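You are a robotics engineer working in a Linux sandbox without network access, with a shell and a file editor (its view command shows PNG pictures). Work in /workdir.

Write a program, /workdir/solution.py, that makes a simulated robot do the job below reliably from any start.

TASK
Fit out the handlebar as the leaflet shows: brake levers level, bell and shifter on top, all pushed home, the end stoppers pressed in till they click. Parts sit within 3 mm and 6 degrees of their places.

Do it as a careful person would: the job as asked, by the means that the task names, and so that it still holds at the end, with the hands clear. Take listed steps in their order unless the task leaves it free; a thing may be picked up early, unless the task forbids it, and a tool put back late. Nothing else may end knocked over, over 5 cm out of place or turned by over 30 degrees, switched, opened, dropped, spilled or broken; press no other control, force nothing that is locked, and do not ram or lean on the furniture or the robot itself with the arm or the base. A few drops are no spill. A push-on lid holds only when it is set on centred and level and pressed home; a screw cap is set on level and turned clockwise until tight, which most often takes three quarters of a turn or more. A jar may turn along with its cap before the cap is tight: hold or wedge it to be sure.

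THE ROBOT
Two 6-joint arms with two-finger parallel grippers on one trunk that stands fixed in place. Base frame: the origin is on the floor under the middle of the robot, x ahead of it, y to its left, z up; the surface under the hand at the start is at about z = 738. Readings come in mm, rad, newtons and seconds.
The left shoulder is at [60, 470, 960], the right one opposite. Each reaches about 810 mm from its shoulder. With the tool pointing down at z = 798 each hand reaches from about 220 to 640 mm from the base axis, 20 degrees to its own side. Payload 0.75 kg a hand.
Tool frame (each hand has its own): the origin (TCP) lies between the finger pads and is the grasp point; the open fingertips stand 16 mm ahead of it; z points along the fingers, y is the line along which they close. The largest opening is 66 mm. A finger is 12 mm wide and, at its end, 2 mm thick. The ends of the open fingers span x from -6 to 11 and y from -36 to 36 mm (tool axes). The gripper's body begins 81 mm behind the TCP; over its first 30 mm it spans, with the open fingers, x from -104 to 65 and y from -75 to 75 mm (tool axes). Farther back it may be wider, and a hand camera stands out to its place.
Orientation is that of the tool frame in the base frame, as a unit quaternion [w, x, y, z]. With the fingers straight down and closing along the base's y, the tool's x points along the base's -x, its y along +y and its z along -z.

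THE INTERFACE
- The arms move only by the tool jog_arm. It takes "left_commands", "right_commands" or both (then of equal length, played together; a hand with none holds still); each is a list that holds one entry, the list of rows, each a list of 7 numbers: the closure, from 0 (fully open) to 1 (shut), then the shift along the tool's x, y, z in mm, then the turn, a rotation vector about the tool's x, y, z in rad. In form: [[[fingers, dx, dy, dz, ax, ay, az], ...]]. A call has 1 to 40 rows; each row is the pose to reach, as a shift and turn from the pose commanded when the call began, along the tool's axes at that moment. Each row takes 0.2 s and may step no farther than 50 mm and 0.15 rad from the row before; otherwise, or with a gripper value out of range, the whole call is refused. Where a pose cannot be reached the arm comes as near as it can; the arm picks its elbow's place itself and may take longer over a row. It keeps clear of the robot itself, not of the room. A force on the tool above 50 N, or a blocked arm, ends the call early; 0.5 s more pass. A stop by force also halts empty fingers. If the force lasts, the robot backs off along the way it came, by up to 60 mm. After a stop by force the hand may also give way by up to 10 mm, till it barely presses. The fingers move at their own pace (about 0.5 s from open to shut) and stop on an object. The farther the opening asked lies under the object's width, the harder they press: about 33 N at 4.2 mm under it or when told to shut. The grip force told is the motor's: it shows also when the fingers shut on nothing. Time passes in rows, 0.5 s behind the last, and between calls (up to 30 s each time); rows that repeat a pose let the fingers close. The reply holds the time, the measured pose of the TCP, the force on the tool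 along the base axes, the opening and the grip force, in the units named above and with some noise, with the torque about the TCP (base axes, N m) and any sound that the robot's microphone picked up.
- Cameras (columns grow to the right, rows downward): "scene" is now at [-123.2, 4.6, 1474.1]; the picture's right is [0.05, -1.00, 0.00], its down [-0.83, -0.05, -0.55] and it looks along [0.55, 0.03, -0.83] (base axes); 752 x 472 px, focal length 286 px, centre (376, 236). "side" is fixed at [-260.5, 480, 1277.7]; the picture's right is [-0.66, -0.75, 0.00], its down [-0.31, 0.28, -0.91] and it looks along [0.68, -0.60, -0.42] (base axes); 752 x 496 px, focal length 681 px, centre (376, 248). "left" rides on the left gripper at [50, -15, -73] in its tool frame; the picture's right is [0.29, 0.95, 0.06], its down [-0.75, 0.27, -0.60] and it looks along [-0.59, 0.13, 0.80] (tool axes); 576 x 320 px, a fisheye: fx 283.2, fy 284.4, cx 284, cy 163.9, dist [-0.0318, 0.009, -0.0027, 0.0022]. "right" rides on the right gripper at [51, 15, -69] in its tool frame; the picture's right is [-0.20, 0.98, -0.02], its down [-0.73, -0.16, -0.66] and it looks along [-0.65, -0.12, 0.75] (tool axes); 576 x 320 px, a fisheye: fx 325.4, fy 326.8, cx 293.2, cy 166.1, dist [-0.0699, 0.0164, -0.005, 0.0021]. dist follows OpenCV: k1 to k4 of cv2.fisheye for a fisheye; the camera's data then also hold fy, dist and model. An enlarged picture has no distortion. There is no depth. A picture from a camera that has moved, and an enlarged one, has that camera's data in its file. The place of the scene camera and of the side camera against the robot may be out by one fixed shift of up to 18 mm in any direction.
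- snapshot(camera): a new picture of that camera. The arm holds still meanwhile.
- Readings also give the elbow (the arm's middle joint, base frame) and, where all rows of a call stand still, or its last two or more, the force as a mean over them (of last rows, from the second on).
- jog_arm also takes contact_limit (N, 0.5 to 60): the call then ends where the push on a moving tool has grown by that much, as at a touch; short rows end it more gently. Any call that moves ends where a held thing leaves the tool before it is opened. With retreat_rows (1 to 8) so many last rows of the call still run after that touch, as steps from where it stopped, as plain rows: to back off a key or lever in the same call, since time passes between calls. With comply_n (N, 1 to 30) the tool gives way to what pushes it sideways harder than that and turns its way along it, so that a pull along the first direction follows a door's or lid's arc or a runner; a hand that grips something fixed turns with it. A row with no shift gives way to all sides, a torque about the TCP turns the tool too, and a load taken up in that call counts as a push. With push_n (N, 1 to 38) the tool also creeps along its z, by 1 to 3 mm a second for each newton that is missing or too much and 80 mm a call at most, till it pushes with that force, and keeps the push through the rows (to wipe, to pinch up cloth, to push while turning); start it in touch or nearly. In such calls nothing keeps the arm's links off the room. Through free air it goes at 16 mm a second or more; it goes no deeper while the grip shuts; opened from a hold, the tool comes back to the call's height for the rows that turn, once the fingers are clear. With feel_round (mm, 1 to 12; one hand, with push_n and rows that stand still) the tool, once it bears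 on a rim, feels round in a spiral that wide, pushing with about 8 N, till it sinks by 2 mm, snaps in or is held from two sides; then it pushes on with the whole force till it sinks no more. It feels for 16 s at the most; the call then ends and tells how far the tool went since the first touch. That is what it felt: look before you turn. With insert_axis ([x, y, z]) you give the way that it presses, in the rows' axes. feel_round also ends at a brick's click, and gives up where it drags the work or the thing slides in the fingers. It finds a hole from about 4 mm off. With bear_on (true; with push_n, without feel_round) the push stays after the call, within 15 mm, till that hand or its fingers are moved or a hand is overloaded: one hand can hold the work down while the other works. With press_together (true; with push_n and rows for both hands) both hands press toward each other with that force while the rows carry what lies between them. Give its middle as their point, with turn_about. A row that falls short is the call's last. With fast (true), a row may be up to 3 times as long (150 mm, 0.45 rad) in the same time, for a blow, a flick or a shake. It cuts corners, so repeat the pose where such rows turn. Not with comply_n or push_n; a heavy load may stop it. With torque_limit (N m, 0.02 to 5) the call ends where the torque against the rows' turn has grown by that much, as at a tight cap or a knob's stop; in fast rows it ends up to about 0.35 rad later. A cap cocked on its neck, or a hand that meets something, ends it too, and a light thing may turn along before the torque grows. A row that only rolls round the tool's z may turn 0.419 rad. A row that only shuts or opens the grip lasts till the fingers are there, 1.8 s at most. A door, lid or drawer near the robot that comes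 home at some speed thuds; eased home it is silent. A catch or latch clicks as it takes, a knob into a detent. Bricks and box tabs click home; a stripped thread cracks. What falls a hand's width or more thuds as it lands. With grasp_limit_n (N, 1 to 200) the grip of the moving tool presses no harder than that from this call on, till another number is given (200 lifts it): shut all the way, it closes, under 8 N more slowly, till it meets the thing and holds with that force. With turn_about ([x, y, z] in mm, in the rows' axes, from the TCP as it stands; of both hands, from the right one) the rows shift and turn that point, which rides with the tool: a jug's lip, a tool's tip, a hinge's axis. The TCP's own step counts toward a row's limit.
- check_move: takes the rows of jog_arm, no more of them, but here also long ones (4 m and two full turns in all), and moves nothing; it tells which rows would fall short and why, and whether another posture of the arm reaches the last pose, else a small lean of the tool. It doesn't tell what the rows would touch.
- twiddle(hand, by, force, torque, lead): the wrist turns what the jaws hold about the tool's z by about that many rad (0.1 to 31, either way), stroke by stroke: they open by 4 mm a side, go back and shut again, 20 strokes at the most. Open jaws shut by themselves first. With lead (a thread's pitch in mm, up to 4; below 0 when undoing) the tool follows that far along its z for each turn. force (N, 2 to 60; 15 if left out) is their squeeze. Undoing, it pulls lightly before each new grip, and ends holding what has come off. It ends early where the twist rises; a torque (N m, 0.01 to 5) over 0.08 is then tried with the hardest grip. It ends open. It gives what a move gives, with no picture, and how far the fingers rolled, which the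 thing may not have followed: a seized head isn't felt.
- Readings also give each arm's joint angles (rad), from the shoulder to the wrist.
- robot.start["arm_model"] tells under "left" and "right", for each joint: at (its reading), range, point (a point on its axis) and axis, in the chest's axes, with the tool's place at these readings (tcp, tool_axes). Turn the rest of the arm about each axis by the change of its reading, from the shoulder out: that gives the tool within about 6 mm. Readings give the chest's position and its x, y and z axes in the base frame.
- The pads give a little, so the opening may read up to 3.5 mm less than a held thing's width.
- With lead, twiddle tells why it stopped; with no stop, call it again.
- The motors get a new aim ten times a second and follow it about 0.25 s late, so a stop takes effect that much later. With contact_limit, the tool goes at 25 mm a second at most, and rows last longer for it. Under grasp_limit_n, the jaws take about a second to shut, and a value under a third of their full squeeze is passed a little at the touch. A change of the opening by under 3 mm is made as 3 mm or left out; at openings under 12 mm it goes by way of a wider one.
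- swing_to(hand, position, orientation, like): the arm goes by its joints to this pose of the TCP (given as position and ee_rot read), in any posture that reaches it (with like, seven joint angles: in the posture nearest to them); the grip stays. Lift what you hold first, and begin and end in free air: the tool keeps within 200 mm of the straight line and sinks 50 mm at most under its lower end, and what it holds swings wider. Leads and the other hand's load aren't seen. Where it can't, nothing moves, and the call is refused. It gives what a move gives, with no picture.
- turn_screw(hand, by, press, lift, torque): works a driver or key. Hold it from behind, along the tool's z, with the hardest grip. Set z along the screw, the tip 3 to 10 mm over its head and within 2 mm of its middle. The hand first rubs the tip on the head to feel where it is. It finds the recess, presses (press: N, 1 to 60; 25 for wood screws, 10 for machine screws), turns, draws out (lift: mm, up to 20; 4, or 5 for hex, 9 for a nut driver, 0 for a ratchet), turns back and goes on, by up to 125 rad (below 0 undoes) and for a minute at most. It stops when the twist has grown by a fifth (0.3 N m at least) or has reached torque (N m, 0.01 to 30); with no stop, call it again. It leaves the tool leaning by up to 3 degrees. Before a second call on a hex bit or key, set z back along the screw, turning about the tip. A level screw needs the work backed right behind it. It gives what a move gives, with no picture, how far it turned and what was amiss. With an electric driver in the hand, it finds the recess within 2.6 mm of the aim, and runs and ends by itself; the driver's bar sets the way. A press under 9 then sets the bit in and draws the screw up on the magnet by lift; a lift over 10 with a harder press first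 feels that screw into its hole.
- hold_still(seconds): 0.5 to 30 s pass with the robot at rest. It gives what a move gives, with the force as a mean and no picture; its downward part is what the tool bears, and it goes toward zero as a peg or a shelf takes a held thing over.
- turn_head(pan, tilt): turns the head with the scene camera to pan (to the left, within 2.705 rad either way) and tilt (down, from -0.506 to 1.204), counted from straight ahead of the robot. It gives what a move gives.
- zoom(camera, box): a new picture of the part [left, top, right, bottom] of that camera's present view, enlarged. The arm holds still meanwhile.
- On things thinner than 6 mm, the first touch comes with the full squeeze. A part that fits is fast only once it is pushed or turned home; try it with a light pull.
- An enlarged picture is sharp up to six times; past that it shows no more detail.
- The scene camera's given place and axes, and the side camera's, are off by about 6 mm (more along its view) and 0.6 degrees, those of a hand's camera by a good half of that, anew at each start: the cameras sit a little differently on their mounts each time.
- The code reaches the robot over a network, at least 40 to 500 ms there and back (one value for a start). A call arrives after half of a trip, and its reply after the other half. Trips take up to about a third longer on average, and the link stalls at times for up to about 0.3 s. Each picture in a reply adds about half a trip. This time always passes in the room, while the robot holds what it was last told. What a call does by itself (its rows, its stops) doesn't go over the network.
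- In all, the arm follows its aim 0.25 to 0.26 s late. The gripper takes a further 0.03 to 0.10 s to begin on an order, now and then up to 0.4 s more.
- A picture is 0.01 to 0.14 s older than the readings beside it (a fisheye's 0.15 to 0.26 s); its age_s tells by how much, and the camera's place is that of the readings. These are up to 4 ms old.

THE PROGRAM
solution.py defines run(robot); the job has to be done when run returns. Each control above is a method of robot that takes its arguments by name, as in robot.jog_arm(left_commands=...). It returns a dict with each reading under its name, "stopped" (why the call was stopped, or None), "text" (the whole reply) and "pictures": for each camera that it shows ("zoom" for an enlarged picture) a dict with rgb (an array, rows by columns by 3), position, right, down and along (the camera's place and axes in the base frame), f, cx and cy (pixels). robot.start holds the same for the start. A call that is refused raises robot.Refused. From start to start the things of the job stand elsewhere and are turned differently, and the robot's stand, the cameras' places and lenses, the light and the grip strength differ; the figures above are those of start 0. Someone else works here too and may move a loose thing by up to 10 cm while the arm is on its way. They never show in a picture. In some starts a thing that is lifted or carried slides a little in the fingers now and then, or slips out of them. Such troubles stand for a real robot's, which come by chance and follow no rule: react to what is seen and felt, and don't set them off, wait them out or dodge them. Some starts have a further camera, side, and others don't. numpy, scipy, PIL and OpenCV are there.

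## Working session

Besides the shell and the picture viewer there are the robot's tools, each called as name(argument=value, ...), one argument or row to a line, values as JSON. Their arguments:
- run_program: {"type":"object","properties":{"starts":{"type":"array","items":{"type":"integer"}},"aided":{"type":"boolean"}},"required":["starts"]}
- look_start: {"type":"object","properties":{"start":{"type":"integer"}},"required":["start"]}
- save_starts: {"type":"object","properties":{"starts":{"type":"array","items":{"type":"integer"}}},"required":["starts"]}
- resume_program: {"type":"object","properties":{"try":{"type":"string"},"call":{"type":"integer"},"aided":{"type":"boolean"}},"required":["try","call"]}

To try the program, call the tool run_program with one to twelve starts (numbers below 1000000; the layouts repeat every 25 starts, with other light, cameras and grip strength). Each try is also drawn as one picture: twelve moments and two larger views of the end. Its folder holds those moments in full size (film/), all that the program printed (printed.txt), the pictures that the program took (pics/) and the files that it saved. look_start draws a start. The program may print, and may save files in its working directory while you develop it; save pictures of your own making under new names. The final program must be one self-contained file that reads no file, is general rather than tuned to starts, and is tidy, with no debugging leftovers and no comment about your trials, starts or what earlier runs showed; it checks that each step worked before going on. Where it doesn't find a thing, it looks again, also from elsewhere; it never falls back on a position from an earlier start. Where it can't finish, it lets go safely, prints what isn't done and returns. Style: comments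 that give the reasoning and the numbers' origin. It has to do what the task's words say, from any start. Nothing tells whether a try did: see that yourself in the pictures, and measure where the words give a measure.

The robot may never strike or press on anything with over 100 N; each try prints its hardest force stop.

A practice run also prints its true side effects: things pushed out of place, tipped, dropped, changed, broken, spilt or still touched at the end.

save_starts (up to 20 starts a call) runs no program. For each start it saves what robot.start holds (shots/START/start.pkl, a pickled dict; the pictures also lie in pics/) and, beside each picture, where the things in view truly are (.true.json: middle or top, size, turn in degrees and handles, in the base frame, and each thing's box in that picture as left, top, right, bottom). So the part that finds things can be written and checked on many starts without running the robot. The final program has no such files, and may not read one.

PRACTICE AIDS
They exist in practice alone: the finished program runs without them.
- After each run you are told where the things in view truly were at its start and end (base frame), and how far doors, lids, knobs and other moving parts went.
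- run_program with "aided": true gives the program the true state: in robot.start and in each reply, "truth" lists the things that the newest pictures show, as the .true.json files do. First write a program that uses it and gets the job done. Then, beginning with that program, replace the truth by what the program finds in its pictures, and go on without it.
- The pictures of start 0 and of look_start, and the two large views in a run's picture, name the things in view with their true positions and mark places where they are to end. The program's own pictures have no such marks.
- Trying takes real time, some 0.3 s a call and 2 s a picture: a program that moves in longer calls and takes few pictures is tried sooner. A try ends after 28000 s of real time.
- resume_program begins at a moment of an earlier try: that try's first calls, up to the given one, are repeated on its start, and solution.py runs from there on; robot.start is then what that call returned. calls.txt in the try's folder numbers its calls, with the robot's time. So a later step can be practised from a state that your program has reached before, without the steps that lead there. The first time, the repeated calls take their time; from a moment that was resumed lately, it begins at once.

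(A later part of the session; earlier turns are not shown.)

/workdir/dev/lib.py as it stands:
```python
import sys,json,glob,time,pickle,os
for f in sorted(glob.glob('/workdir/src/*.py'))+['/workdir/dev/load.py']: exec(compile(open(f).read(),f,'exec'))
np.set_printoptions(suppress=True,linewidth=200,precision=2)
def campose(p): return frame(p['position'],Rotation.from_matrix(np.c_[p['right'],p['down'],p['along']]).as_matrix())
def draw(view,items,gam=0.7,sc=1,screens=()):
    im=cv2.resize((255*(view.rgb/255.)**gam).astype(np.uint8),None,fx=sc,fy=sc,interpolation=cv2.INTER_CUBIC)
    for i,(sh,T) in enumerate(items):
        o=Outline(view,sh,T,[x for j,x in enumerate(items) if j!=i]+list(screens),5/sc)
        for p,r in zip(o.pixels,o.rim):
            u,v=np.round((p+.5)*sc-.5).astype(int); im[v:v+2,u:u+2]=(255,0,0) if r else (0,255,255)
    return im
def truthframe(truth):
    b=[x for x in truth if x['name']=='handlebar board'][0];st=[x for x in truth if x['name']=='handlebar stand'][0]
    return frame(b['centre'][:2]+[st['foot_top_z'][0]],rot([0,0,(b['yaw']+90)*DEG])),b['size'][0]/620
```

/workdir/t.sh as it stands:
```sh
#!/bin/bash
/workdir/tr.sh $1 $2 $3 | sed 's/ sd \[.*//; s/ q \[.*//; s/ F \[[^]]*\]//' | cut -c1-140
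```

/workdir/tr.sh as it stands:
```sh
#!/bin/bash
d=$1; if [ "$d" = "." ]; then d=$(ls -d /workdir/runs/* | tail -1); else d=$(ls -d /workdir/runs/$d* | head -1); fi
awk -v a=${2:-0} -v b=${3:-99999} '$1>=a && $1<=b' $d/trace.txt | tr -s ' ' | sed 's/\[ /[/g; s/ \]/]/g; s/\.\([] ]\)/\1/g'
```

run_program(
  starts=[0,1,2,3,5,6,7,18],
  aided=true,
)

```text
start 0: the program ran to its end; ended at 807 s after 450 calls; force stops 0; side effects: none; picture: runs/018_start0/film.png
truly, at the start (base frame, mm): grip collar middle [338.0, 81.0, 775.0], turned -2.0 degrees; handlebar grip middle [341.0, 184.0, 775.0], turned 178.0 degrees; grip collar middle [331.0, -154.0, 775.0], turned -2.0 degrees; handlebar grip middle [329.0, -256.0, 775.0], turned 178.0 degrees; brake lever middle [449.0, 158.0, 780.0], turned 3.0 degrees; bicycle bell middle [406.0, 30.0, 782.0], turned -2.0 degrees; bar end stopper middle [336.0, 8.0, 775.0], turned -2.0 degrees; brake lever middle [438.0, -237.0, 780.0], turned -6.0 degrees; thumb shifter middle [382.0, -126.0, 777.0], turned -14.0 degrees; bar end stopper middle [333.0, -81.0, 775.0], turned -1.0 degrees; handlebar stand middle [525.0, -41.0, 824.0], turned -92.0 degrees; handlebar board middle [452.0, -39.0, 754.0], turned -92.0 degrees
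truly, at the end (base frame, mm): grip collar middle [550.0, 80.0, 872.0], turned -1.0 degrees; handlebar grip middle [551.0, 138.0, 872.0], turned 179.0 degrees; grip collar middle [545.0, -163.0, 872.0], turned -1.0 degrees; handlebar grip middle [544.0, -221.0, 872.0], turned 179.0 degrees; brake lever middle [578.0, 86.0, 872.0], turned -1.0 degrees; bicycle bell middle [545.0, 68.0, 883.0], turned -1.0 degrees; bar end stopper middle [552.0, 187.0, 872.0], turned -1.0 degrees; brake lever middle [573.0, -170.0, 872.0], turned -1.0 degrees; thumb shifter middle [534.0, -150.0, 879.0], turned -1.0 degrees; bar end stopper middle [543.0, -270.0, 872.0], turned -1.0 degrees; handlebar stand middle [528.0, -41.0, 824.0], turned -91.0 degrees; handlebar board middle [454.0, -39.0, 754.0], turned -91.0 degrees; rusty bearing middle [692.0, 159.0, 762.0], turned 88.0 degrees; yellow cycling jersey middle [537.0, -546.0, 773.0], its own corners (two of the hem, then the upper outer ends) [[560.0, -606.0, 740.0], [514.0, -555.0, 739.0], [551.0, -440.0, 740.0], [577.0, -522.0, 739.0]], the middle of its top edge [559.0, -530.0, 815.0], 17% lying open; scrap tray middle [706.0, 277.0, 752.0], turned -102.0 degrees; handlebar leaflet middle [753.0, -166.0, 870.0], turned -83.0 degrees

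start 1: the program ran to its end; ended at 371 s after 190 calls; force stops 0; side effects: bar stand is still touched; picture: runs/018_start1/film.png
truly, at the start (base frame, mm): grip collar middle [292.0, 135.0, 784.0], turned 6.0 degrees; handlebar grip middle [282.0, 236.0, 784.0], turned -174.0 degrees; grip collar middle [315.0, -96.0, 784.0], turned 6.0 degrees; handlebar grip middle [325.0, -198.0, 784.0], turned -174.0 degrees; brake lever middle [391.0, 225.0, 789.0], turned 10.0 degrees; bicycle bell middle [367.0, 115.0, 791.0], turned 1.0 degrees; bar end stopper middle [299.0, 63.0, 784.0], turned 6.0 degrees; brake lever middle [430.0, -165.0, 789.0], turned 1.0 degrees; thumb shifter middle [370.0, -20.0, 786.0], turned 11.0 degrees; bar end stopper middle [308.0, -24.0, 784.0], turned 6.0 degrees; handlebar stand middle [491.0, 38.0, 833.0], turned -84.0 degrees; handlebar board middle [419.0, 31.0, 763.0], turned -84.0 degrees
truly, at the end (base frame, mm): grip collar middle [292.0, 135.0, 784.0], turned 6.0 degrees; handlebar grip middle [282.0, 236.0, 784.0], turned -174.0 degrees; grip collar middle [315.0, -96.0, 784.0], turned 6.0 degrees; handlebar grip middle [325.0, -198.0, 784.0], turned -174.0 degrees; brake lever middle [525.0, 169.0, 880.0], turned 6.0 degrees; bicycle bell middle [503.0, 152.0, 869.0], turned -174.0 degrees; bar end stopper middle [299.0, 63.0, 784.0], turned 6.0 degrees; brake lever middle [550.0, -84.0, 880.0], turned 6.0 degrees; thumb shifter middle [370.0, -20.0, 786.0], turned 11.0 degrees; bar end stopper middle [308.0, -24.0, 784.0], turned 6.0 degrees; handlebar stand middle [491.0, 38.0, 833.0], turned -84.0 degrees; handlebar board middle [419.0, 31.0, 763.0], turned -84.0 degrees; rusty bearing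 middle [633.0, 258.0, 771.0], turned 96.0 degrees; handlebar leaflet middle [730.0, -11.0, 882.0], turned -73.0 degrees; yellow cycling jersey middle [567.0, -461.0, 783.0], its own corners (two of the hem, then the upper outer ends) [[598.0, -518.0, 749.0], [546.0, -472.0, 749.0], [568.0, -354.0, 749.0], [604.0, -433.0, 749.0]], the middle of its top edge [587.0, -443.0, 825.0], 17% lying open; scrap tray middle [679.0, 372.0, 760.0], turned -89.0 degrees
190 left bell it slipped out

start 2: the program ran to its end; ended at 255 s after 140 calls; force stops 0; side effects: bar stand is still touched; picture: runs/018_start2/film.png
truly, at the start (base frame, mm): grip collar middle [263.0, 211.0, 780.0], turned 14.0 degrees; handlebar grip middle [238.0, 306.0, 780.0], turned -166.0 degrees; grip collar middle [318.0, -7.0, 780.0], turned 14.0 degrees; handlebar grip middle [342.0, -102.0, 780.0], turned -166.0 degrees; brake lever middle [345.0, 305.0, 782.0], turned 16.0 degrees; bicycle bell middle [338.0, 182.0, 786.0], turned 14.0 degrees; bar end stopper middle [280.0, 143.0, 780.0], turned 14.0 degrees; brake lever middle [438.0, -55.0, 784.0], turned 10.0 degrees; thumb shifter middle [364.0, 53.0, 781.0], turned 14.0 degrees; bar end stopper middle [301.0, 61.0, 780.0], turned 14.0 degrees; handlebar stand middle [467.0, 147.0, 827.0], turned -76.0 degrees; handlebar board middle [399.0, 130.0, 759.0], turned -76.0 degrees; rusty bearing middle [576.0, 386.0, 768.0], turned 104.0 degrees
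truly, at the end (base frame, mm): grip collar middle [263.0, 211.0, 780.0], turned 14.0 degrees; handlebar grip middle [239.0, 306.0, 780.0], turned -166.0 degrees; grip collar middle [318.0, -7.0, 780.0], turned 14.0 degrees; handlebar grip middle [342.0, -102.0, 780.0], turned -166.0 degrees; brake lever middle [480.0, 277.0, 873.0], turned 15.0 degrees; bicycle bell middle [368.0, 176.0, 781.0], turned 126.0 degrees; bar end stopper middle [280.0, 143.0, 780.0], turned 14.0 degrees; brake lever middle [542.0, 40.0, 872.0], turned 15.0 degrees; thumb shifter middle [364.0, 53.0, 781.0], turned 14.0 degrees; bar end stopper middle [301.0, 61.0, 780.0], turned 14.0 degrees; handlebar board middle [399.0, 130.0, 759.0], turned -76.0 degrees; handlebar stand middle [468.0, 147.0, 827.0], turned -75.0 degrees; handlebar leaflet middle [779.0, 108.0, 882.0], turned -84.0 degrees; rusty bearing middle [576.0, 386.0, 768.0], turned 104.0 degrees; yellow cycling jersey middle [618.0, -334.0, 779.0], its own corners (two of the hem, then the upper outer ends) [[657.0, -386.0, 746.0], [599.0, -349.0, 746.0], [603.0, -229.0, 746.0], [651.0, -301.0, 745.0]], the middle of its top edge [635.0, -314.0, 821.0], 17% lying open; scrap tray middle [607.0, 492.0, 758.0], turned -82.0 degrees
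140 left bell not seen

start 3: the program ran to its end; ended at 356 s after 191 calls; force stops 0; side effects: bar stand is still touched; picture: runs/018_start3/film.png
truly, at the start (base frame, mm): grip collar middle [349.0, 177.0, 779.0], turned 177.0 degrees; handlebar grip middle [354.0, 280.0, 779.0], turned 177.0 degrees; grip collar middle [338.0, -59.0, 779.0], turned -3.0 degrees; handlebar grip middle [333.0, -162.0, 779.0], turned 177.0 degrees; brake lever middle [456.0, 242.0, 781.0], turned 1.0 degrees; bicycle bell middle [416.0, 125.0, 785.0], turned -3.0 degrees; bar end stopper middle [346.0, 104.0, 779.0], turned -3.0 degrees; brake lever middle [443.0, -145.0, 783.0], turned -7.0 degrees; thumb shifter middle [397.0, -39.0, 780.0], turned -4.0 degrees; bar end stopper middle [341.0, 14.0, 779.0], turned -3.0 degrees; handlebar stand middle [535.0, 50.0, 828.0], turned -93.0 degrees; handlebar board middle [462.0, 53.0, 757.0], turned -93.0 degrees
truly, at the end (base frame, mm): grip collar middle [350.0, 177.0, 779.0], turned 177.0 degrees; handlebar grip middle [355.0, 280.0, 779.0], turned 177.0 degrees; grip collar middle [339.0, -59.0, 779.0], turned -3.0 degrees; handlebar grip middle [334.0, -162.0, 779.0], turned 177.0 degrees; brake lever middle [590.0, 176.0, 876.0], turned -3.0 degrees; bicycle bell middle [556.0, 159.0, 888.0], turned -3.0 degrees; bar end stopper middle [347.0, 104.0, 779.0], turned -3.0 degrees; brake lever middle [578.0, -81.0, 876.0], turned -3.0 degrees; thumb shifter middle [398.0, -39.0, 780.0], turned -4.0 degrees; bar end stopper middle [342.0, 14.0, 779.0], turned -3.0 degrees; handlebar board middle [463.0, 53.0, 757.0], turned -93.0 degrees; handlebar stand middle [536.0, 50.0, 828.0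], turned -93.0 degrees; rusty bearing middle [706.0, 247.0, 765.0], turned 87.0 degrees; scrap tray middle [726.0, 351.0, 755.0], turned -93.0 degrees; handlebar leaflet middle [764.0, -40.0, 877.0], turned -88.0 degrees
191 right shifter not seen

start 5: the program ran to its end; ended at 761 s after 434 calls; force stops 0; side effects: none; picture: runs/018_start5/film.png
truly, at the start (base frame, mm): grip collar middle [322.0, 70.0, 781.0], turned 1.0 degrees; handlebar grip middle [320.0, 168.0, 781.0], turned -179.0 degrees; grip collar middle [327.0, -154.0, 781.0], turned 1.0 degrees; handlebar grip middle [330.0, -252.0, 781.0], turned -179.0 degrees; brake lever middle [425.0, 149.0, 786.0], turned 6.0 degrees; bicycle bell middle [389.0, 25.0, 788.0], turned 1.0 degrees; bar end stopper middle [324.0, 1.0, 781.0], turned 1.0 degrees; brake lever middle [433.0, -228.0, 786.0], turned -3.0 degrees; thumb shifter middle [392.0, -126.0, 783.0], turned 1.0 degrees; bar end stopper middle [326.0, -84.0, 781.0], turned 1.0 degrees; handlebar stand middle [507.0, -38.0, 828.0], turned -89.0 degrees; handlebar board middle [437.0, -39.0, 761.0], turned -89.0 degrees; rusty bearing middle [667.0, 171.0, 770.0], turned 91.0 degrees
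truly, at the end (base frame, mm): grip collar middle [522.0, 80.0, 874.0], turned 2.0 degrees; handlebar grip middle [521.0, 135.0, 874.0], turned -178.0 degrees; grip collar middle [529.0, -153.0, 874.0], turned 2.0 degrees; handlebar grip middle [530.0, -208.0, 874.0], turned -178.0 degrees; brake lever middle [548.0, 86.0, 874.0], turned 2.0 degrees; bicycle bell middle [518.0, 67.0, 885.0], turned 2.0 degrees; bar end stopper middle [520.0, 182.0, 874.0], turned 2.0 degrees; brake lever middle [555.0, -158.0, 874.0], turned 2.0 degrees; thumb shifter middle [517.0, -141.0, 880.0], turned 2.0 degrees; bar end stopper middle [531.0, -255.0, 874.0], turned 2.0 degrees; handlebar stand middle [507.0, -37.0, 828.0], turned -88.0 degrees; handlebar board middle [437.0, -39.0, 761.0], turned -89.0 degrees; rusty bearing middle [667.0, 171.0, 770.0], turned 91.0 degrees; yellow cycling jersey middle [547.0, -540.0, 781.0], its own corners (two of the hem, then the upper outer ends) [[573.0, -600.0, 747.0], [525.0, -551.0, 747.0], [556.0, -434.0, 747.0], [586.0, -515.0, 747.0]], the middle of its top edge [569.0, -524.0, 823.0], 17% lying open; scrap tray middle [684.0, 293.0, 760.0], turned -75.0 degrees; handlebar leaflet middle [788.0, -92.0, 886.0], turned -88.0 degrees

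start 6: the program ran to its end; ended at 778 s after 457 calls; force stops 0; side effects: none; picture: runs/018_start6/film.png
truly, at the start (base frame, mm): grip collar middle [266.0, 168.0, 773.0], turned 9.0 degrees; handlebar grip middle [250.0, 270.0, 773.0], turned -171.0 degrees; grip collar middle [303.0, -66.0, 773.0], turned 9.0 degrees; handlebar grip middle [319.0, -169.0, 773.0], turned -171.0 degrees; brake lever middle [360.0, 253.0, 776.0], turned 5.0 degrees; bicycle bell middle [341.0, 108.0, 779.0], turned 8.0 degrees; bar end stopper middle [277.0, 95.0, 773.0], turned 9.0 degrees; brake lever middle [424.0, -129.0, 777.0], turned 5.0 degrees; thumb shifter middle [357.0, -8.0, 775.0], turned 9.0 degrees; bar end stopper middle [291.0, 6.0, 773.0], turned 9.0 degrees; handlebar stand middle [475.0, 81.0, 822.0], turned -81.0 degrees; handlebar board middle [402.0, 69.0, 751.0], turned -81.0 degrees; rusty bearing middle [602.0, 308.0, 759.0], turned 99.0 degrees
truly, at the end (base frame, mm): grip collar middle [474.0, 206.0, 870.0], turned 9.0 degrees; handlebar grip middle [465.0, 264.0, 871.0], turned -171.0 degrees; grip collar middle [514.0, -37.0, 870.0], turned 9.0 degrees; handlebar grip middle [524.0, -94.0, 871.0], turned -171.0 degrees; brake lever middle [501.0, 217.0, 871.0], turned 9.0 degrees; bicycle bell middle [472.0, 193.0, 882.0], turned 9.0 degrees; bar end stopper middle [457.0, 313.0, 871.0], turned 9.0 degrees; brake lever middle [543.0, -38.0, 871.0], turned 9.0 degrees; thumb shifter middle [501.0, -26.0, 877.0], turned 9.0 degrees; bar end stopper middle [532.0, -144.0, 871.0], turned 9.0 degrees; handlebar stand middle [475.0, 81.0, 822.0], turned -81.0 degrees; handlebar board middle [402.0, 70.0, 751.0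], turned -81.0 degrees; rusty bearing middle [602.0, 308.0, 759.0], turned 99.0 degrees; yellow cycling jersey middle [578.0, -413.0, 770.0], its own corners (two of the hem, then the upper outer ends) [[612.0, -468.0, 737.0], [557.0, -426.0, 737.0], [572.0, -307.0, 737.0], [613.0, -383.0, 736.0]], the middle of its top edge [597.0, -394.0, 812.0], 17% lying open; handlebar leaflet middle [717.0, 3.0, 876.0], turned -74.0 degrees; scrap tray middle [631.0, 418.0, 748.0], turned -80.0 degrees

start 7: the program ran to its end; ended at 277 s after 159 calls; force stops 0; side effects: bar stand is still touched; brake lever right is still touched; picture: runs/018_start7/film.png
truly, at the start (base frame, mm): grip collar middle [293.0, 24.0, 776.0], turned 0.0 degrees; handlebar grip middle [293.0, 125.0, 776.0], turned -180.0 degrees; grip collar middle [294.0, -208.0, 776.0], turned 0.0 degrees; handlebar grip middle [294.0, -310.0, 776.0], turned -180.0 degrees; brake lever middle [412.0, 98.0, 779.0], turned 6.0 degrees; bicycle bell middle [362.0, -25.0, 782.0], turned 0.0 degrees; bar end stopper middle [293.0, -48.0, 776.0], turned 0.0 degrees; brake lever middle [401.0, -287.0, 780.0], turned -4.0 degrees; thumb shifter middle [355.0, -160.0, 778.0], turned 0.0 degrees; bar end stopper middle [293.0, -136.0, 776.0], turned 0.0 degrees; handlebar stand middle [482.0, -92.0, 824.0], turned -90.0 degrees; handlebar board middle [409.0, -92.0, 755.0], turned -90.0 degrees; yellow cycling jersey middle [508.0, -596.0, 774.0], its own corners (two of the hem, then the upper outer ends) [[533.0, -656.0, 741.0], [486.0, -605.0, 741.0], [519.0, -490.0, 741.0], [548.0, -572.0, 740.0]], the middle of its top edge [530.0, -580.0, 816.0], 17% lying open
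truly, at the end (base frame, mm): grip collar middle [294.0, 24.0, 776.0], turned 0.0 degrees; handlebar grip middle [294.0, 126.0, 776.0], turned -180.0 degrees; grip collar middle [294.0, -208.0, 776.0], turned 0.0 degrees; handlebar grip middle [294.0, -309.0, 776.0], turned -180.0 degrees; brake lever middle [528.0, 35.0, 872.0], turned 0.0 degrees; bicycle bell middle [362.0, -24.0, 782.0], turned 0.0 degrees; bar end stopper middle [294.0, -48.0, 776.0], turned 0.0 degrees; brake lever middle [525.0, -219.0, 886.0], turned 0.0 degrees; thumb shifter middle [355.0, -159.0, 778.0], turned 0.0 degrees; bar end stopper middle [294.0, -136.0, 776.0], turned 0.0 degrees; handlebar stand middle [482.0, -92.0, 824.0], turned -90.0 degrees; handlebar board middle [410.0, -92.0, 755.0], turned -90.0 degrees; rusty bearing middle [644.0, 113.0, 763.0], turned 90.0 degrees; handlebar leaflet middle [749.0, -172.0, 875.0], turned -93.0 degrees; scrap tray middle [700.0, 245.0, 752.0], turned -90.0 degrees; yellow cycling jersey middle [508.0, -596.0, 774.0], its own corners (two of the hem, then the upper outer ends) [[533.0, -656.0, 741.0], [486.0, -605.0, 741.0], [519.0, -490.0, 741.0], [548.0, -572.0, 740.0]], the middle of its top edge [530.0, -580.0, 816.0], 17% lying open
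159 right lever it does not click home

start 18: the program ran to its end; ended at 762 s after 343 calls; force stops 0; side effects: none; picture: runs/018_start18/film.png
truly, at the start (base frame, mm): grip collar middle [336.0, 216.0, 778.0], turned 12.0 degrees; handlebar grip middle [315.0, 314.0, 778.0], turned -168.0 degrees; grip collar middle [385.0, -6.0, 778.0], turned 12.0 degrees; handlebar grip middle [406.0, -104.0, 778.0], turned -168.0 degrees; brake lever middle [423.0, 315.0, 783.0], turned 17.0 degrees; bicycle bell middle [412.0, 184.0, 785.0], turned 12.0 degrees; bar end stopper middle [352.0, 147.0, 778.0], turned 12.0 degrees; brake lever middle [505.0, -60.0, 783.0], turned 8.0 degrees; thumb shifter middle [448.0, 34.0, 780.0], turned -1.0 degrees; bar end stopper middle [370.0, 63.0, 778.0], turned 12.0 degrees; handlebar board middle [472.0, 129.0, 757.0], turned -78.0 degrees; handlebar stand middle [542.0, 144.0, 826.0], turned -78.0 degrees
truly, at the end (base frame, mm): grip collar middle [537.0, 264.0, 872.0], turned 12.0 degrees; handlebar grip middle [525.0, 319.0, 872.0], turned -168.0 degrees; grip collar middle [587.0, 32.0, 872.0], turned 13.0 degrees; handlebar grip middle [407.0, -101.0, 778.0], turned -168.0 degrees; brake lever middle [562.0, 275.0, 872.0], turned 12.0 degrees; bicycle bell middle [535.0, 251.0, 883.0], turned 12.0 degrees; bar end stopper middle [353.0, 147.0, 778.0], turned 12.0 degrees; brake lever middle [614.0, 33.0, 872.0], turned 12.0 degrees; thumb shifter middle [574.0, 43.0, 879.0], turned 12.0 degrees; bar end stopper middle [371.0, 63.0, 778.0], turned 12.0 degrees; yellow cycling jersey middle [675.0, -342.0, 777.0], its own corners (two of the hem, then the upper outer ends) [[712.0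, -395.0, 744.0], [656.0, -356.0, 744.0], [664.0, -236.0, 744.0], [709.0, -310.0, 743.0]], the middle of its top edge [693.0, -322.0, 819.0], 17% lying open; handlebar stand middle [543.0, 144.0, 826.0], turned -78.0 degrees; handlebar leaflet middle [785.0, 128.0, 871.0], turned -91.0 degrees; handlebar board middle [474.0, 129.0, 757.0], turned -78.0 degrees; rusty bearing middle [658.0, 379.0, 766.0], turned 102.0 degrees; scrap tray middle [699.0, 491.0, 755.0], turned -93.0 degrees
343 right grip it slipped out
```

```bash
cd /workdir; echo == 1; ./t.sh 018_start1/ 172 192 | grep -v "fit stand"; echo == 3; ./t.sh 018_start3 185 192; echo == 18;  ./t.sh 018_start18 334 343
```

```text
== 1
== 3
185 l travel at [90.4 206.7 156] err [0.2 1.5 1.1] [0.2 -0 -0.2] P [4 -3 -7] w 50.4
186 fit stand 0.63 n365 [-0.9 -1.2 -0.7] [0.2 -0 0.2] chi 1.1
187 l move at [97.6 197.6 119] err [1.1 -1.2 -0] [0.1 -0.2 -0.1] P [3 -2 -7] w 50.4
188 l move at [95.8 198.5 118.6] err [-0.7 -0.3 -0.4] [0.2 -0.1 -0.1] P [-1 1 4] w 50.4
190 r travel at [-72.1 -77.1 82] err [-1.1 0.8 1.9] [0.1 -0.2 0] P [4 4 -6] w 50.2
191 fit shifter 0.24 n32 [-11.1 -3.3 -0] [2.6 1.1 5.9] chi 1.9
191 PART right shifter (true [398 -39 780] |roll| 1.0) [-140.8 -71 -104.1] axis [0 0] roll -0.0
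191 TROUBLE right shifter not seen
== 18
334 l travel at [-30.1 260.2 200] err [-0.1 0.2 0.2] [0.3 0.2 0.3] P [3 -1 -5] w 47.4
334 CHECKPOINT left_grip
335 r travel at [-119.7 -215.2 65] err [0.9 0.3 1.4] [0.3 -0.4 0] P [-0 0 -4] w 49.0
336 fit grip 0.72 n94 [0.8 0.2 0] [-1.1 -0 -0.5] chi 0.6
336 PART right grip (true [408 -104 778]) [-215.1 -225.3 -99.2] axis [0.5 -1.1] roll -0.0
337 r move at [-120.6 -215.7 34.4] err [-0.9 -0.5 -0] [-0 0.2 -0.1] P [2 1 0] w 49.0
338 fit grip 0.63 n96 [-0 0.3 0.7] [-1.1 0 -0.1] chi 0.7
338 PART right grip (true [408 -104 778]) [-215.1 -225 -98.5] axis [0.6 -2.2] roll -0.0
339 r move at [-120.2 -215.3 18.3] err [-0.4 0 -0.6] [0.3 0.2 -0.1] P [1 0 3] w 49.0
341 TEXT jog_arm stopped in row 9 (right hand): the held thing left the tool; the commanded pose is now the measured one ['stopped in row 9 
341 r move at [-120.3 -213.8 58.1] err [-1.1 0.1 -5] [-0.1 0.4 0] P [-0 -1 -5] w 0.0
342 fit grip 0.74 n64 [-8.5 0 0.4] [2.4 -0 0.7] chi 4.3
342 PART right grip (true [407 -101 778]) [-224.7 -224.9 -58] axis [-0.1 0.1] roll 0.4
343 r travel at [108.5 -309.9 141.6] err [-0.1 1.6 14.9] [0.9 -0.9 -0] P [-2 -2 4] w 0.0
343 TROUBLE right grip it slipped outawk: fatal: cannot open file `/workdir/runs/018_start1/calls.txt/trace.txt' for reading: Not a directory
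```

```bash
cd /workdir && echo == 7; ./t.sh 018_start7 100 140 | grep -v "fit stand"
```

```text
== 7
100 fit lever 0.58 n82 [0.3 0.1 -0.3] [-0.1 8.5 -0.2] chi 2.0
100 PART right lever (true [529 -241 873] |roll| 2.7) [0.3 -118.3 -0.3] axis [0.2 -0.1] roll 8.8
101 r move at [99.3 -97.4 123.4] err [-0 1.7 0] [0.4 -0.2 0.3] P [-6 -3 2] w 28.9
102 fit lever 0.66 n70 [0.4 0.1 -0.2] [0.3 4.9 0.7] chi 1.6
102 PART right lever (true [529 -221 877] |roll| 10.8) [0.4 -97.4 -0.2] axis [-0.7 0.3] roll 4.7
103 r move at [99.9 -108.6 124] err [0.3 1.6 0.1] [-0.1 -0 0.2] P [-1 -1 1] w 28.9
104 r move at [99.7 -98.1 123.8] err [0.2 0.1 -0.1] [-0 -0 0.1] P [-4 -2 1] w 28.9
105 fit lever 0.66 n70 [0.2 0.1 -0.3] [-0 -1.2 0.4] chi 1.0
105 PART right lever (true [528 -221 879] |roll| 15.5) [0.2 -97.5 -0.4] axis [-0.4 -0] roll -0.1
106 r bear [0 2 0] at [99.5 -95.6 123.6] err [-0.1 2.3 0] [0.3 -0.2 -0.2] P [3 3 -1] w 28.9
107 r bear [0 5 0] at [99.5 -95.2 123.3] err [-0.1 0.4 -0.3] [0.6 -0.3 -0.5] P [1 6 -2] w 28.9
108 l bear [-0 -4 -0] at [96.2 199.3 118.7] err [-0.6 -0.2 -0.1] [0.2 -0 -0.1] P [-1 -4 2] w 20.9
109 r bear [0 8 0] at [99.5 -95.1 123.2] err [-0.1 0.1 -0.4] [0.6 -0.3 -0.5] P [1 9 -2] w 28.9
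110 fit lever 0.68 n66 [0.2 -0 -0.4] [0.5 1.9 -0.2] chi 1.3
110 PART right lever (true [527 -219 879] |roll| 14.8) [0.2 -95.2 -0.5] axis [0.2 0.5] roll 3.1
111 r bear [0 8 0] at [99.6 -95.6 123.5] err [0.1 -0 0] [-0 -0.1 -0.1] P [-0 8 -0] w 28.9
112 l bear [-0 -4 -0] at [96.3 199.4 118.7] err [0.1 0.1 0] [-0 0 -0] P [-2 -3 2] w 20.9
113 r bear [0 0 0] at [100 -95.8 123.8] err [0.4 -0.2 0.3] [0.2 -0 -0] P [-1 -1 1] w 28.9
114 l bear [0 0 0] at [96.2 199.6 118.9] err [-0.2 0.1 0.1] [0.2 0.2 -0] P [3 -3 -5] w 20.9
115 r move at [99.9 -108.7 123.8] err [0.5 1.6 -0.4] [0 0 0.4] P [-4 -3 2] w 28.9
116 r move at [99.8 -98.7 124] err [0.4 -0.4 -0.2] [0.1 -0.2 0.2] P [-7 -3 1] w 28.9
117 fit lever 0.61 n59 [0.2 0 -0.4] [0.1 -0.7 0.2] chi 1.0
117 PART right lever (true [527 -222 881] |roll| 18.2) [0.2 -98.4 -0.4] axis [-0.2 0.1] roll 0.4
118 r bear [0 2 0] at [99.6 -95.8 124.5] err [0 3 0.6] [0.6 -0.2 0] P [0 2 0] w 28.9
119 l bear [-0 -4 -0] at [96.3 199.3 118.7] err [0.1 -0.2 -0.1] [0.2 -0.1 0.1] P [-0 -5 -1] w 20.9
120 r bear [0 8 0] at [100.3 -95.6 123.6] err [0.7 0.3 -0.3] [0.4 0.1 -0.2] P [-2 8 3] w 28.9
121 fit lever 0.63 n58 [0.4 -0.2 -0.4] [0.4 0.6 -0.2] chi 1.4
121 PART right lever (true [527 -219 880] |roll| 18.2) [0.4 -95.3 -0.4] axis [0.2 0.4] roll 1.4
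122 l bear [-0 -7 -0] at [96.5 199.5 118.6] err [0.3 -0.1 -0.2] [0.4 -0.1 0.1] P [1 -9 -4] w 20.9
123 r bear [0 11 0] at [100.3 -95.4 123.8] err [0.8 0.1 -0.1] [0.4 -0.1 -0.3] P [-1 11 1] w 28.9
124 fit lever 0.64 n59 [0.3 -0.1 -0.3] [0.5 1.6 -0.4] chi 1.2
124 PART right lever (true [527 -219 880] |roll| 18.2) [0.3 -95.4 -0.3] axis [0.4 0.5] roll 3.9
125 r bear [0 8 0] at [100.2 -95.6 123.8] err [0.1 -0.1 0] [-0.1 -0.2 -0.2] P [1 9 -1] w 28.9
126 l bear [-0 -4 -0] at [96.5 199.6 118.6] err [0.1 0.1 0] [0.2 0.2 -0] P [1 -6 -3] w 20.9
127 r bear [0 0 0] at [100.3 -95.7 123.9] err [0.1 -0.1 0.1] [0.2 0.1 -0.1] P [0 0 1] w 28.9
128 l bear [0 0 0] at [96.5 199.9 118.6] err [-0 0.3 -0] [0.2 -0 0] P [1 -1 -2] w 20.9
129 r move at [99.8 -108.6 125] err [-0.2 1.5 0.6] [0.2 -0.2 0.1] P [1 -1 -1] w 28.9
130 r move at [99.8 -96.9 124.4] err [-0.2 1.2 -0] [0.2 -0.2 0.1] P [-2 -1 -1] w 28.9
131 fit lever 0.54 n51 [0.2 0.2 -0.4] [0.1 1.9 0.6] chi 1.2
131 PART right lever (true [527 -220 882] |roll| 20.9) [0.2 -96.7 -0.4] axis [-0.5 0.1] roll 3.0
132 r move at [99.7 -109.3 124.3] err [-0.1 1 -0.4] [0.2 -0.2 0.2] P [-2 -2 -1] w 28.9
133 r move at [100.1 -96.7 124.2] err [0.3 1.6 -0.5] [0.5 -0.4 0.3] P [-4 -3 -2] w 28.9
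134 fit lever 0.52 n49 [0.1 0.1 -0.4] [0.5 0.9 0.2] chi 1.1
134 PART right lever (true [526 -220 884] |roll| 23.6) [0.1 -96.5 -0.4] axis [-0.1 0.5] roll 2.3
135 r move at [100 -108.3 124.9] err [0.2 2 0] [0 -0.2 0.2] P [-0 -2 -0] w 28.9
136 r move at [99.5 -97.5 124.7] err [-0.2 0.9 -0.2] [-0.1 -0.3 0.5] P [-5 -3 -2] w 28.9
137 fit lever 0.51 n48 [0.2 -0 -0.2] [-0 -0.7 0.3] chi 0.8
137 PART right lever (true [526 -220 885] |roll| 26.3) [0.2 -97.1 -0.2] axis [-0.3 -0] roll -0.4
138 r bear [0 2 0] at [99.8 -96.1 125.3] err [0 1.3 0.5] [0.6 -0.1 0.1] P [-2 1 0] w 28.9
139 l bear [-0 -7 -0] at [96.3 199.6 118.8] err [-0.2 -0.3 0.2] [0.2 -0 0] P [0 -8 -1] w 20.9
140 r bear [0 11 0] at [100.6 -95.1 124.4] err [0.8 0.9 -0.4] [0.6 -0.2 -0.2] P [-0 12 -1] w 28.9
```

```bash
cd /workdir && cat ov.py; sed -i 's#ls -d /workdir/runs/$d\* | head -1#ls -d /workdir/runs/$d /workdir/runs/$d* 2>/dev/null | head -1#' tr.sh; ./t.sh 018_start7 84 100 | grep "lever"; python ov.py 018_start7 96 118 0.5 3
```

```text
import sys,pickle,glob,cv2,numpy as np,os
# usage: ov.py run first last [scale cols]
run=sys.argv[1]
if run=='.': run=sorted(glob.glob('/workdir/runs/*'))[-1]
elif not os.path.isdir(run): run=glob.glob('/workdir/runs/'+run+'*')[0]
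a,b=int(sys.argv[2]),int(sys.argv[3]);sc=float(sys.argv[4]) if len(sys.argv)>4 else .6;cols=int(sys.argv[5]) if len(sys.argv)>5 else 5
L,F=pickle.load(open(run+'/log.pkl','rb'));ims=[]
files=sorted((int(os.path.basename(f).split('_')[0]),f) for f in glob.glob(run+'/pics/*.png'))
zs=[l[0] for l in L if l[1] in('zoom','snapshot')];files=files[-len(zs):]
for n,(m,f) in zip(zs,files):
    if not a<=n<=b: continue
    im=cv2.imread(f);im=(255*(im/255.)**.7).astype(np.uint8);im=cv2.resize(im,None,fx=sc,fy=sc,interpolation=cv2.INTER_AREA if sc<1 else cv2.INTER_CUBIC);t=str(n)
    for k,x in enumerate([x for x in F if x[0]==n]):
        t+=' %.2f'%x[2]
        if len(sys.argv)>6: continue
        for u,v in np.round((x[1]+.5)*sc-.5).astype(int): im[v:v+1+(sc>.9),u:u+1+(sc>.9)]=[(0,0,255),(0,255,0),(255,0,255),(255,255,0)][k%4]
    cv2.putText(im,t,(3,14),0,.5,(255,0,255),2);ims.append(im)
h=max(i.shape[0] for i in ims);w=max(i.shape[1] for i in ims);cols=min(cols,len(ims));W=np.zeros((h*((len(ims)+cols-1)//cols),w*cols,3),np.uint8)
for j,i in enumerate(ims): W[h*(j//cols):h*(j//cols)+i.shape[0],w*(j%cols):w*(j%cols)+i.shape[1]]=i
cv2.imwrite('/workdir/v/o.png',W)
86 fit lever 0.71 n154 [0.7 -0 1] [0.1 -0 -0] chi 0.6
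86 PART right lever (true [402 -287 822] |roll| 19.7) [-131.7 -164.3 -54.8] axis [-3.3 -17.8] roll 22.5
88 fit lever 0.69 n153 [0 -0 -0] [-0.2 -0.1 0.1] chi 0.1
88 PART right lever (true [527 -398 872] |roll| 0.7) [-1.1 -280.4 0.2] axis [0.3 -0.3] roll 0.2
90 fit lever 0.66 n144 [-0 -0 0.1] [-0.1 0.2 0.1] chi 0.1
90 PART right lever (true [528 -376 870] |roll| 0.7) [-0.5 -257.2 -1.5] axis [0.3 -0.2] roll 0.6
94 fit lever 0.67 n135 [0.3 -0.1 0.1] [-0.1 1.4 0.2] chi 0.8
94 PART right lever (true [529 -348 872] |roll| 0.0) [0.3 -228.3 0.1] axis [-0.2 -0.1] roll 0.3
96 fit lever 0.69 n112 [0.2 -0 -0.3] [0.1 -0.4 -0.5] chi 0.9
96 PART right lever (true [528 -320 872] |roll| 0.0) [0.2 -199.2 -0.3] axis [0.5 0.1] roll -0.6
98 fit lever 0.56 n91 [0.4 -0.5 -0.3] [0.2 2.4 -1.2] chi 1.7
98 PART right lever (true [529 -280 872] |roll| 0.7) [0.4 -158 -0.4] axis [1.2 0.2] roll 1.9
100 fit lever 0.58 n82 [0.3 0.1 -0.3] [-0.1 8.5 -0.2] chi 2.0
100 PART right lever (true [529 -241 873] |roll| 2.7) [0.3 -118.3 -0.3] axis [0.2 -0.1] roll 8.8
```

View /workdir/v/o.png

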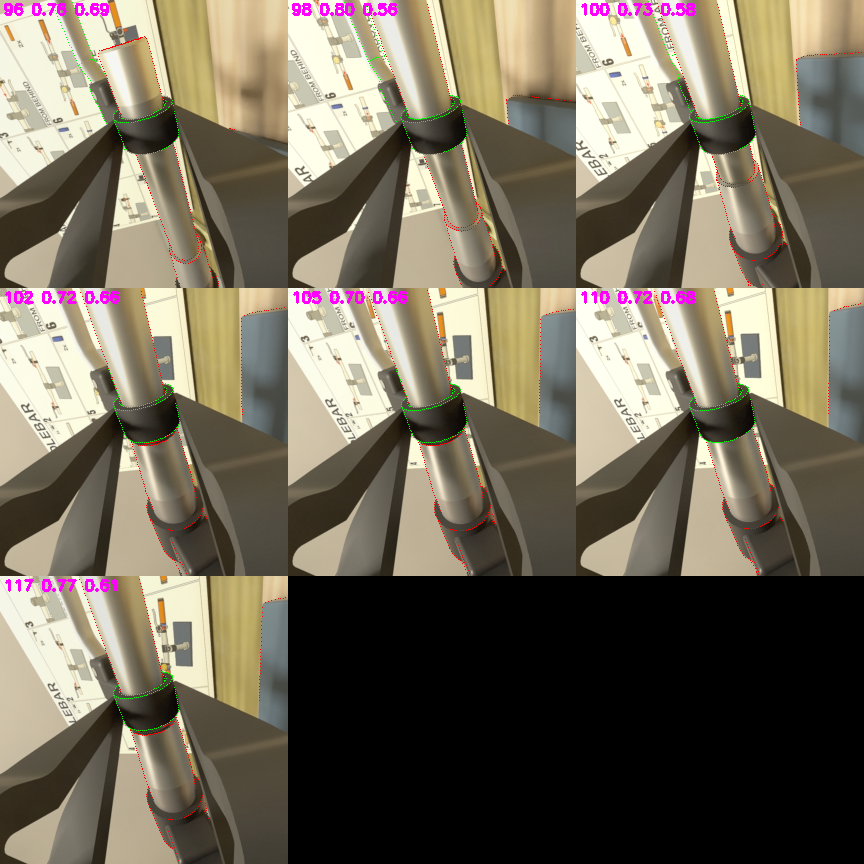

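```bash
cd /workdir && ./t.sh 018_start1 176 192 | grep -v "fit stand"; grep -h "TEXT" runs/018*/trace.txt | grep -v snap | cut -c1-330; python ov.py 018_start3 191 191 0.6 1; cp v/o.png v/a.png; python ov.py 018_start2 140 140 0.6 1; cp v/o.png v/b.png;  python ov.py runs/018_start1 186 190 0.6 2; python -c "
import cv2,numpy as np
a=[cv2.imread('v/%s.png'%k) for k in 'abo'];h=max(i.shape[0] for i in a)
cv2.imwrite('v/o.png',np.hstack([np.pad(i,((0,h-i.shape[0]),(0,0),(0,0))) for i in a]))"
```

```text
176 r bear [-0 -0 -0] at [96.1 -198.9 119.8] err [0.3 0.1 0] [-0 -0.2 0.1] P [-1 -1 2] w 20.8
177 l move at [94.1 126.5 149.2] err [-2.4 -0.8 -0.2] [0.5 -0.4 0.3] P [-1 2 21] w 39.9
178 l move at [94.8 113.9 149.4] err [-1.7 -1.3 0] [0.6 -0.1 0.2] P [3 -2 -0] w 39.9
179 fit bell 0.76 n77 [0.1 -0.1 -0.2] [0.3 0 0.1] chi 0.6
179 PART left bell (true [495 150 891] |roll| 3.8) [0.1 114.1 -0.2] axis [-0.1 0.3] roll -3.9
180 l move at [95.4 125 149.3] err [-0.8 -2.1 -0.4] [0.6 -0.3 0.1] P [4 -3 -9] w 39.9
181 l move at [93.4 119.4 149.4] err [1.5 0.9 1.2] [0.3 -0.5 0.4] P [1 -2 5] w 39.9
182 fit bell 0.72 n73 [-0.1 -0 -0.3] [0.4 0.5 -0] chi 0.7
182 PART left bell (true [494 154 892] |roll| 2.7) [-0.1 118.5 -0.3] axis [-0 0.4] roll -2.9
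183 l move at [91.1 126.1 149.5] err [-2.9 -2.7 0.2] [0.2 0.1 0.2] P [-0 3 11] w 39.6
184 l move at [89.9 122.5 149.2] err [1.3 1.5 1.6] [0.3 -0.4 0.5] P [1 -2 3] w 39.6
185 fit bell 0.74 n72 [-0 -0.3 -0.1] [-0.5 -0.7 -0.1] chi 0.4
185 PART left bell (true [492 158 890] |roll| 12.6) [-0 122.1 -0.1] axis [0.2 -0.5] roll -15.0
186 l bear [-0 -2 -0] at [85 119.5 150.6] err [-4.8 -3 1.1] [0.3 0.1 -0.7] P [-1 3 36] w 38.2
187 TEXT jog_arm stopped in row 5 (left hand): the held thing left the tool; the commanded pose is now the measured one ['stopped in row 5 (
187 l bear [-0 -0 -0] at [82.1 118.1 147.1] err [-2.8 -1.4 -3.5] [0.7 0.2 -0] P [1 -1 1] w 0.0
188 r bear [-0 -0 -0] at [96.1 -198.9 119.8] err [-0 -0 -0] [0 0 -0.2] P [-0 -0 0] w 20.8
189 l move at [63.1 148.4 161.6] err [-0.2 -0.9 19.5] [-0.6 -2 -0.3] P [1 3 44] w 0.0
190 l move at [61.2 141.6 162.4] err [2.8 0.1 21.5] [-1 -2.6 0.1] P [-2 3 43] w 0.0
190 TROUBLE left bell it slipped out
187 TEXT jog_arm stopped in row 5 (left hand): the held thing left the tool; the commanded pose is now the measured one ['stopped in row 5 (left hand): the held thing left the tool; the commanded pose is now the measured one']
341 TEXT jog_arm stopped in row 9 (right hand): the held thing left the tool; the commanded pose is now the measured one ['stopped in row 9 (right hand): the held thing left the tool; the commanded pose is now the measured one']
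139 TEXT jog_arm stopped in row 5 (left hand): the held thing left the tool; the commanded pose is now the measured one ['stopped in row 5 (left hand): the held thing left the tool; the commanded pose is now the measured one']Traceback (most recent call last):
  File "/workdir/ov.py", line 18, in <module>
    h=max(i.shape[0] for i in ims);w=max(i.shape[1] for i in ims);cols=min(cols,len(ims));W=np.zeros((h*((len(ims)+cols-1)//cols),w*cols,3),np.uint8)
ValueError: max() iterable argument is empty
```

View /workdir/v/o.png

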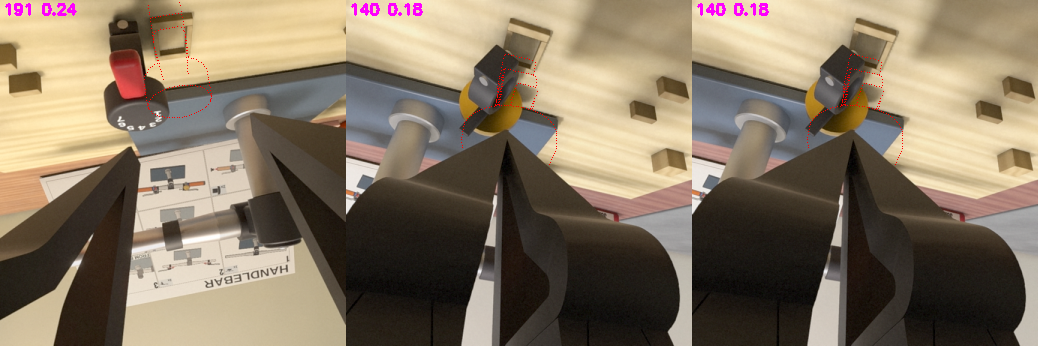

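```bash
cd /workdir && ./t.sh 018_start2 132 140 | grep -v "fit stand"; echo; ./t.sh 018_start1 139 175 | grep -v "fit stand\|fit bell\| r bear"; for s in 0 3 5 6 18; do echo $s $(awk '/CHECKPOINT right_lever/,/CHECKPOINT left_bell/' runs/018_start$s/trace.txt | grep " l " | sed 's/.* w \([0-9.]*\).*/\1/' | uniq); done
```

```text
132 fit bell 0.75 n95 [0.4 -0.3 0.7] [-0.1 0.5 0] chi 0.5
132 PART left bell (true [339 182 786] |roll| -1.1) [-139.9 71.2 -103.4] axis [0.1 -0.1] roll 0.5
133 l move at [-50.4 70.9 59] err [-0.1 -0.4 1.2] [-0.5 -0.2 0.2] P [2 -1 -5] w 61.9
134 fit bell 0.67 n105 [-0 0 0.1] [-0.1 0.1 0.1] chi 0.1
134 PART left bell (true [339 182 786] |roll| -1.1) [-140 71.2 -103.4] axis [0 -0.2] roll 0.5
135 l move at [-48.5 71.3 58.4] err [1.3 0 1.4] [0.2 0 0.1] P [1 -1 -1] w 61.9
136 l move at [-44.9 73.2 43.1] err [-2.4 2 -0.9] [0.4 0.5 0.1] P [6 -5 -0] w 61.9
137 l move at [-43.4 71.1 43.8] err [-1 -0.2 -0.1] [-0 0.1 0.1] P [4 -3 -2] w 61.9
139 TEXT jog_arm stopped in row 5 (left hand): the held thing left the tool; the commanded pose is now the measured one ['stopped in row 5 (
139 l move at [-44.8 69.6 70] err [-1.7 -0.9 -19.3] [-0.1 0.3 -0] P [2 -0 -4] w 0.0
140 fit bell 0.18 n26 [0.3 0.3 0] [-3.2 -2 1.3] chi 1.0
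140 PART left bell (true [368 176 781] |roll| -8.9) [-141.8 70.2 -77.7] axis [0 -0.3] roll 0.9
140 TROUBLE left bell not seen

139 l travel at [99.6 276.1 151] err [3 -0.2 1.7] [-0.4 0.1 0.1] P [2 -1 2] w 41.2
140 PART left bell (true [481 304 893] |roll| 1.4) [1.3 274.8 1.1] axis [-0.2 -0.3] roll 0.4
141 l move at [97 257.3 149.2] err [0.3 0.9 -0.1] [-0.2 0 0.2] P [-4 2 7] w 41.2
142 PART left bell (true [481 287 892] |roll| 0.3) [0.5 257.4 -0.3] axis [-0.3 -0.3] roll 0.1
143 l move at [95.8 249.6 148.6] err [-0.9 0.2 -0.7] [-0.1 -0.1 -0.1] P [-5 2 6] w 41.2
144 l move at [96.1 239.8 149.1] err [-0.6 1.4 -0.2] [0.3 0.1 0.2] P [1 -1 -1] w 41.0
145 l move at [95.7 228.6 149.4] err [-1 2.2 0.1] [0.5 0.1 0.2] P [3 -2 -3] w 41.0
146 PART left bell (true [484 260 892] |roll| 4.4) [-0 229.1 -0.1] axis [-0.3 0.5] roll -3.9
147 l move at [96 196.6 148.9] err [-1.2 0.2 -0.5] [-0 -0.1 0.2] P [-2 1 0] w 41.0
148 PART left bell (true [487 229 892] |roll| 2.2) [0.5 196.5 0] axis [-0.2 -0] roll -3.6
149 l move at [94.4 157.3 148.9] err [-2.5 0.8 -0.2] [0.2 -0.1 0.2] P [-2 1 0] w 40.7
150 PART left bell (true [490 190 891] |roll| 5.5) [0.3 157.2 -0.2] axis [0.2 0.2] roll -7.5
151 l move at [95.8 116.7 148.6] err [-1 0.2 -0.5] [0 -0.2 0.2] P [-4 2 5] w 40.6
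152 PART left bell (true [495 152 891] |roll| 2.2) [-0 116.9 -0.2] axis [-0.2 0.2] roll -2.8
153 l move at [94.8 124.5 149.6] err [-2.2 -2.6 0.9] [0.1 -0.1 0.3] P [1 0 -2] w 40.4
154 l move at [95.7 115.1 148.9] err [-1.4 -0 0.3] [0.3 0 0.2] P [1 -1 -2] w 40.3
155 PART left bell (true [495 150 891] |roll| 3.3) [-0 114.8 -0.2] axis [-0.4 0] roll -3.2
156 l move at [95.7 124.9 148.8] err [-1.3 -2.2 -0.3] [0.4 -0.4 -0] P [-0 1 -2] w 40.3
157 l move at [95 115.6 149.1] err [-1.9 0.4 -0] [0.4 -0.3 0.2] P [-3 2 7] w 40.3
158 PART left bell (true [494 151 891] |roll| 3.3) [0.3 115.8 -0] axis [-0.1 0.4] roll -4.3
159 l move at [94.5 126.5 148.9] err [-2.3 -0.7 -0.2] [0.5 -0 0.4] P [1 -0 3] w 40.2
160 l move at [95.6 114.7 149.1] err [-1.2 -0.4 0] [0.3 -0.1 0.3] P [-0 -0 2] w 40.2
161 PART left bell (true [495 150 891] |roll| 3.3) [0 115 -0.2] axis [-0.4 0.3] roll -3.3
162 l bear [-0 -2 -0] at [94.7 112.7 149.3] err [-0.6 -2.3 0.2] [-0 -0.1 0] P [-0 -1 -0] w 40.2
163 l bear [-0 -0 -0] at [94.5 112.8 149.9] err [-0.3 0.1 0.6] [0.3 -0 0] P [2 -2 -4] w 40.0
165 l move at [95.2 124.9 148.8] err [-1.5 -2.2 -0.5] [0.1 -0.3 0] P [-2 3 8] w 40.0
166 l move at [95.4 114.9 149.1] err [-1.3 -0.2 -0.2] [0.5 -0 0.1] P [1 -1 2] w 40.0
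167 PART left bell (true [495 150 891] |roll| 3.3) [0.1 114.6 -0.3] axis [0.3 -0] roll -3.7
168 l move at [94.9 126.5 149.2] err [-1.8 -0.7 -0.2] [0.4 -0.2 0.1] P [-1 1 10] w 40.0
169 l move at [95 113.9 149.1] err [-1.6 -1.3 -0.2] [0.3 0.1 0.1] P [1 -1 1] w 40.0
170 PART left bell (true [495 150 891] |roll| 5.5) [0 114 -0.2] axis [0.1 -0.2] roll -4.2
171 l move at [94.8 126.6 149.2] err [-1.7 -0.6 -0.2] [0.5 -0.4 0.2] P [-1 2 14] w 40.0
172 l move at [94.7 115 149.3] err [-1.8 -0.2 -0.1] [0.5 -0.1 0] P [1 -1 7] w 40.0
173 PART left bell (true [494 151 891] |roll| 4.7) [0 114.6 -0.1] axis [0.2 0.2] roll -5.1
174 l bear [-0 -2 -0] at [93.5 112.7 149.2] err [-0.9 -2 -0.1] [-0 -0.2 -0] P [-2 0 6] w 40.0
175 l bear [-0 -0 -0] at [93.3 113 149.4] err [-0.2 0.3 0.2] [0.4 -0.2 0.2] P [1 -1 1] w 40.0
0 61.9 42.1 62.1
3 62.2 42.6 42.4 42.2 42.0 41.8 41.6 62.4
5 62.0 40.0 62.0
6 62.3 42.9 42.6 42.3 62.3
18 62.3 41.2 40.9 40.6 61.4
```

```bash
cd /workdir && cat jl.py; python jl.py runs/018_start1 left 136 161; python - <<'E'
import pickle
L,F=pickle.load(open('/workdir/runs/018_start2/log.pkl','rb'))
for l in L[136:139]: print(l[0],l[1],l[3]['clock'],l[3]['left_grip_width'],l[3]['left_grasp_force'],l[3]['left_position'])
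E
```

```text
exec(open('/workdir/dev/lib.py').read())
class R: start=pickle.load(open('/workdir/shots/9/start.pkl','rb'))
np.set_printoptions(precision=1)
run=glob.glob('/workdir/runs/'+sys.argv[1]+'*')[0];name=sys.argv[2];side=1 if name=='left' else -1;lo,hi=int(sys.argv[3]),int(sys.argv[4])
cps=[pickle.load(open(f,'rb')) for f in glob.glob(run+'/cp_*.pkl')];st=max((c for c in cps if c['n']<=lo),key=lambda c:c['n'])
L,F=pickle.load(open(run+'/log.pkl','rb'))
a=Arm(R,name,side);a.__dict__.update(st['arms'][side]);cmd=a.chain(a.aim)[0];q0=None;print(a.lags.T*1e3)
for n,fn,k,r in L:
    if n>st['n'] and fn=='jog_arm' and name+'_commands' in k:
        row=np.array(k[name+'_commands'][0][-1]);cmd=cmd@frame(row[1:4],rot(row[4:]))
        q0=a.q;a.read(r);aim=a.angles(cmd)
        if lo<=n<=hi: print(n,len(k[name+'_commands'][0]),'lag',np.round((aim-a.q)*1e3),'moved',np.round((a.q-q0)*1e3),np.round(r[name+'_wrist_force']),np.round(a.q/DEG))
137 jog_arm 251.0 61.9 0.1 [333.6, 178.4, 811.2]
138 jog_arm 252.4 39.5 33.4 [334.0, 178.0, 811.7]
139 jog_arm 254.5 0.0 17.9 [333.1, 176.7, 835.8]Traceback (most recent call last):
  File "/workdir/jl.py", line 4, in <module>
    run=glob.glob('/workdir/runs/'+sys.argv[1]+'*')[0];name=sys.argv[2];side=1 if name=='left' else -1;lo,hi=int(sys.argv[3]),int(sys.argv[4])
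        ~~~~~~~~~~~~~~~~~~~~~~~~~~~~~~~~~~~~~~~~~~~^^^
IndexError: list index out of range
```

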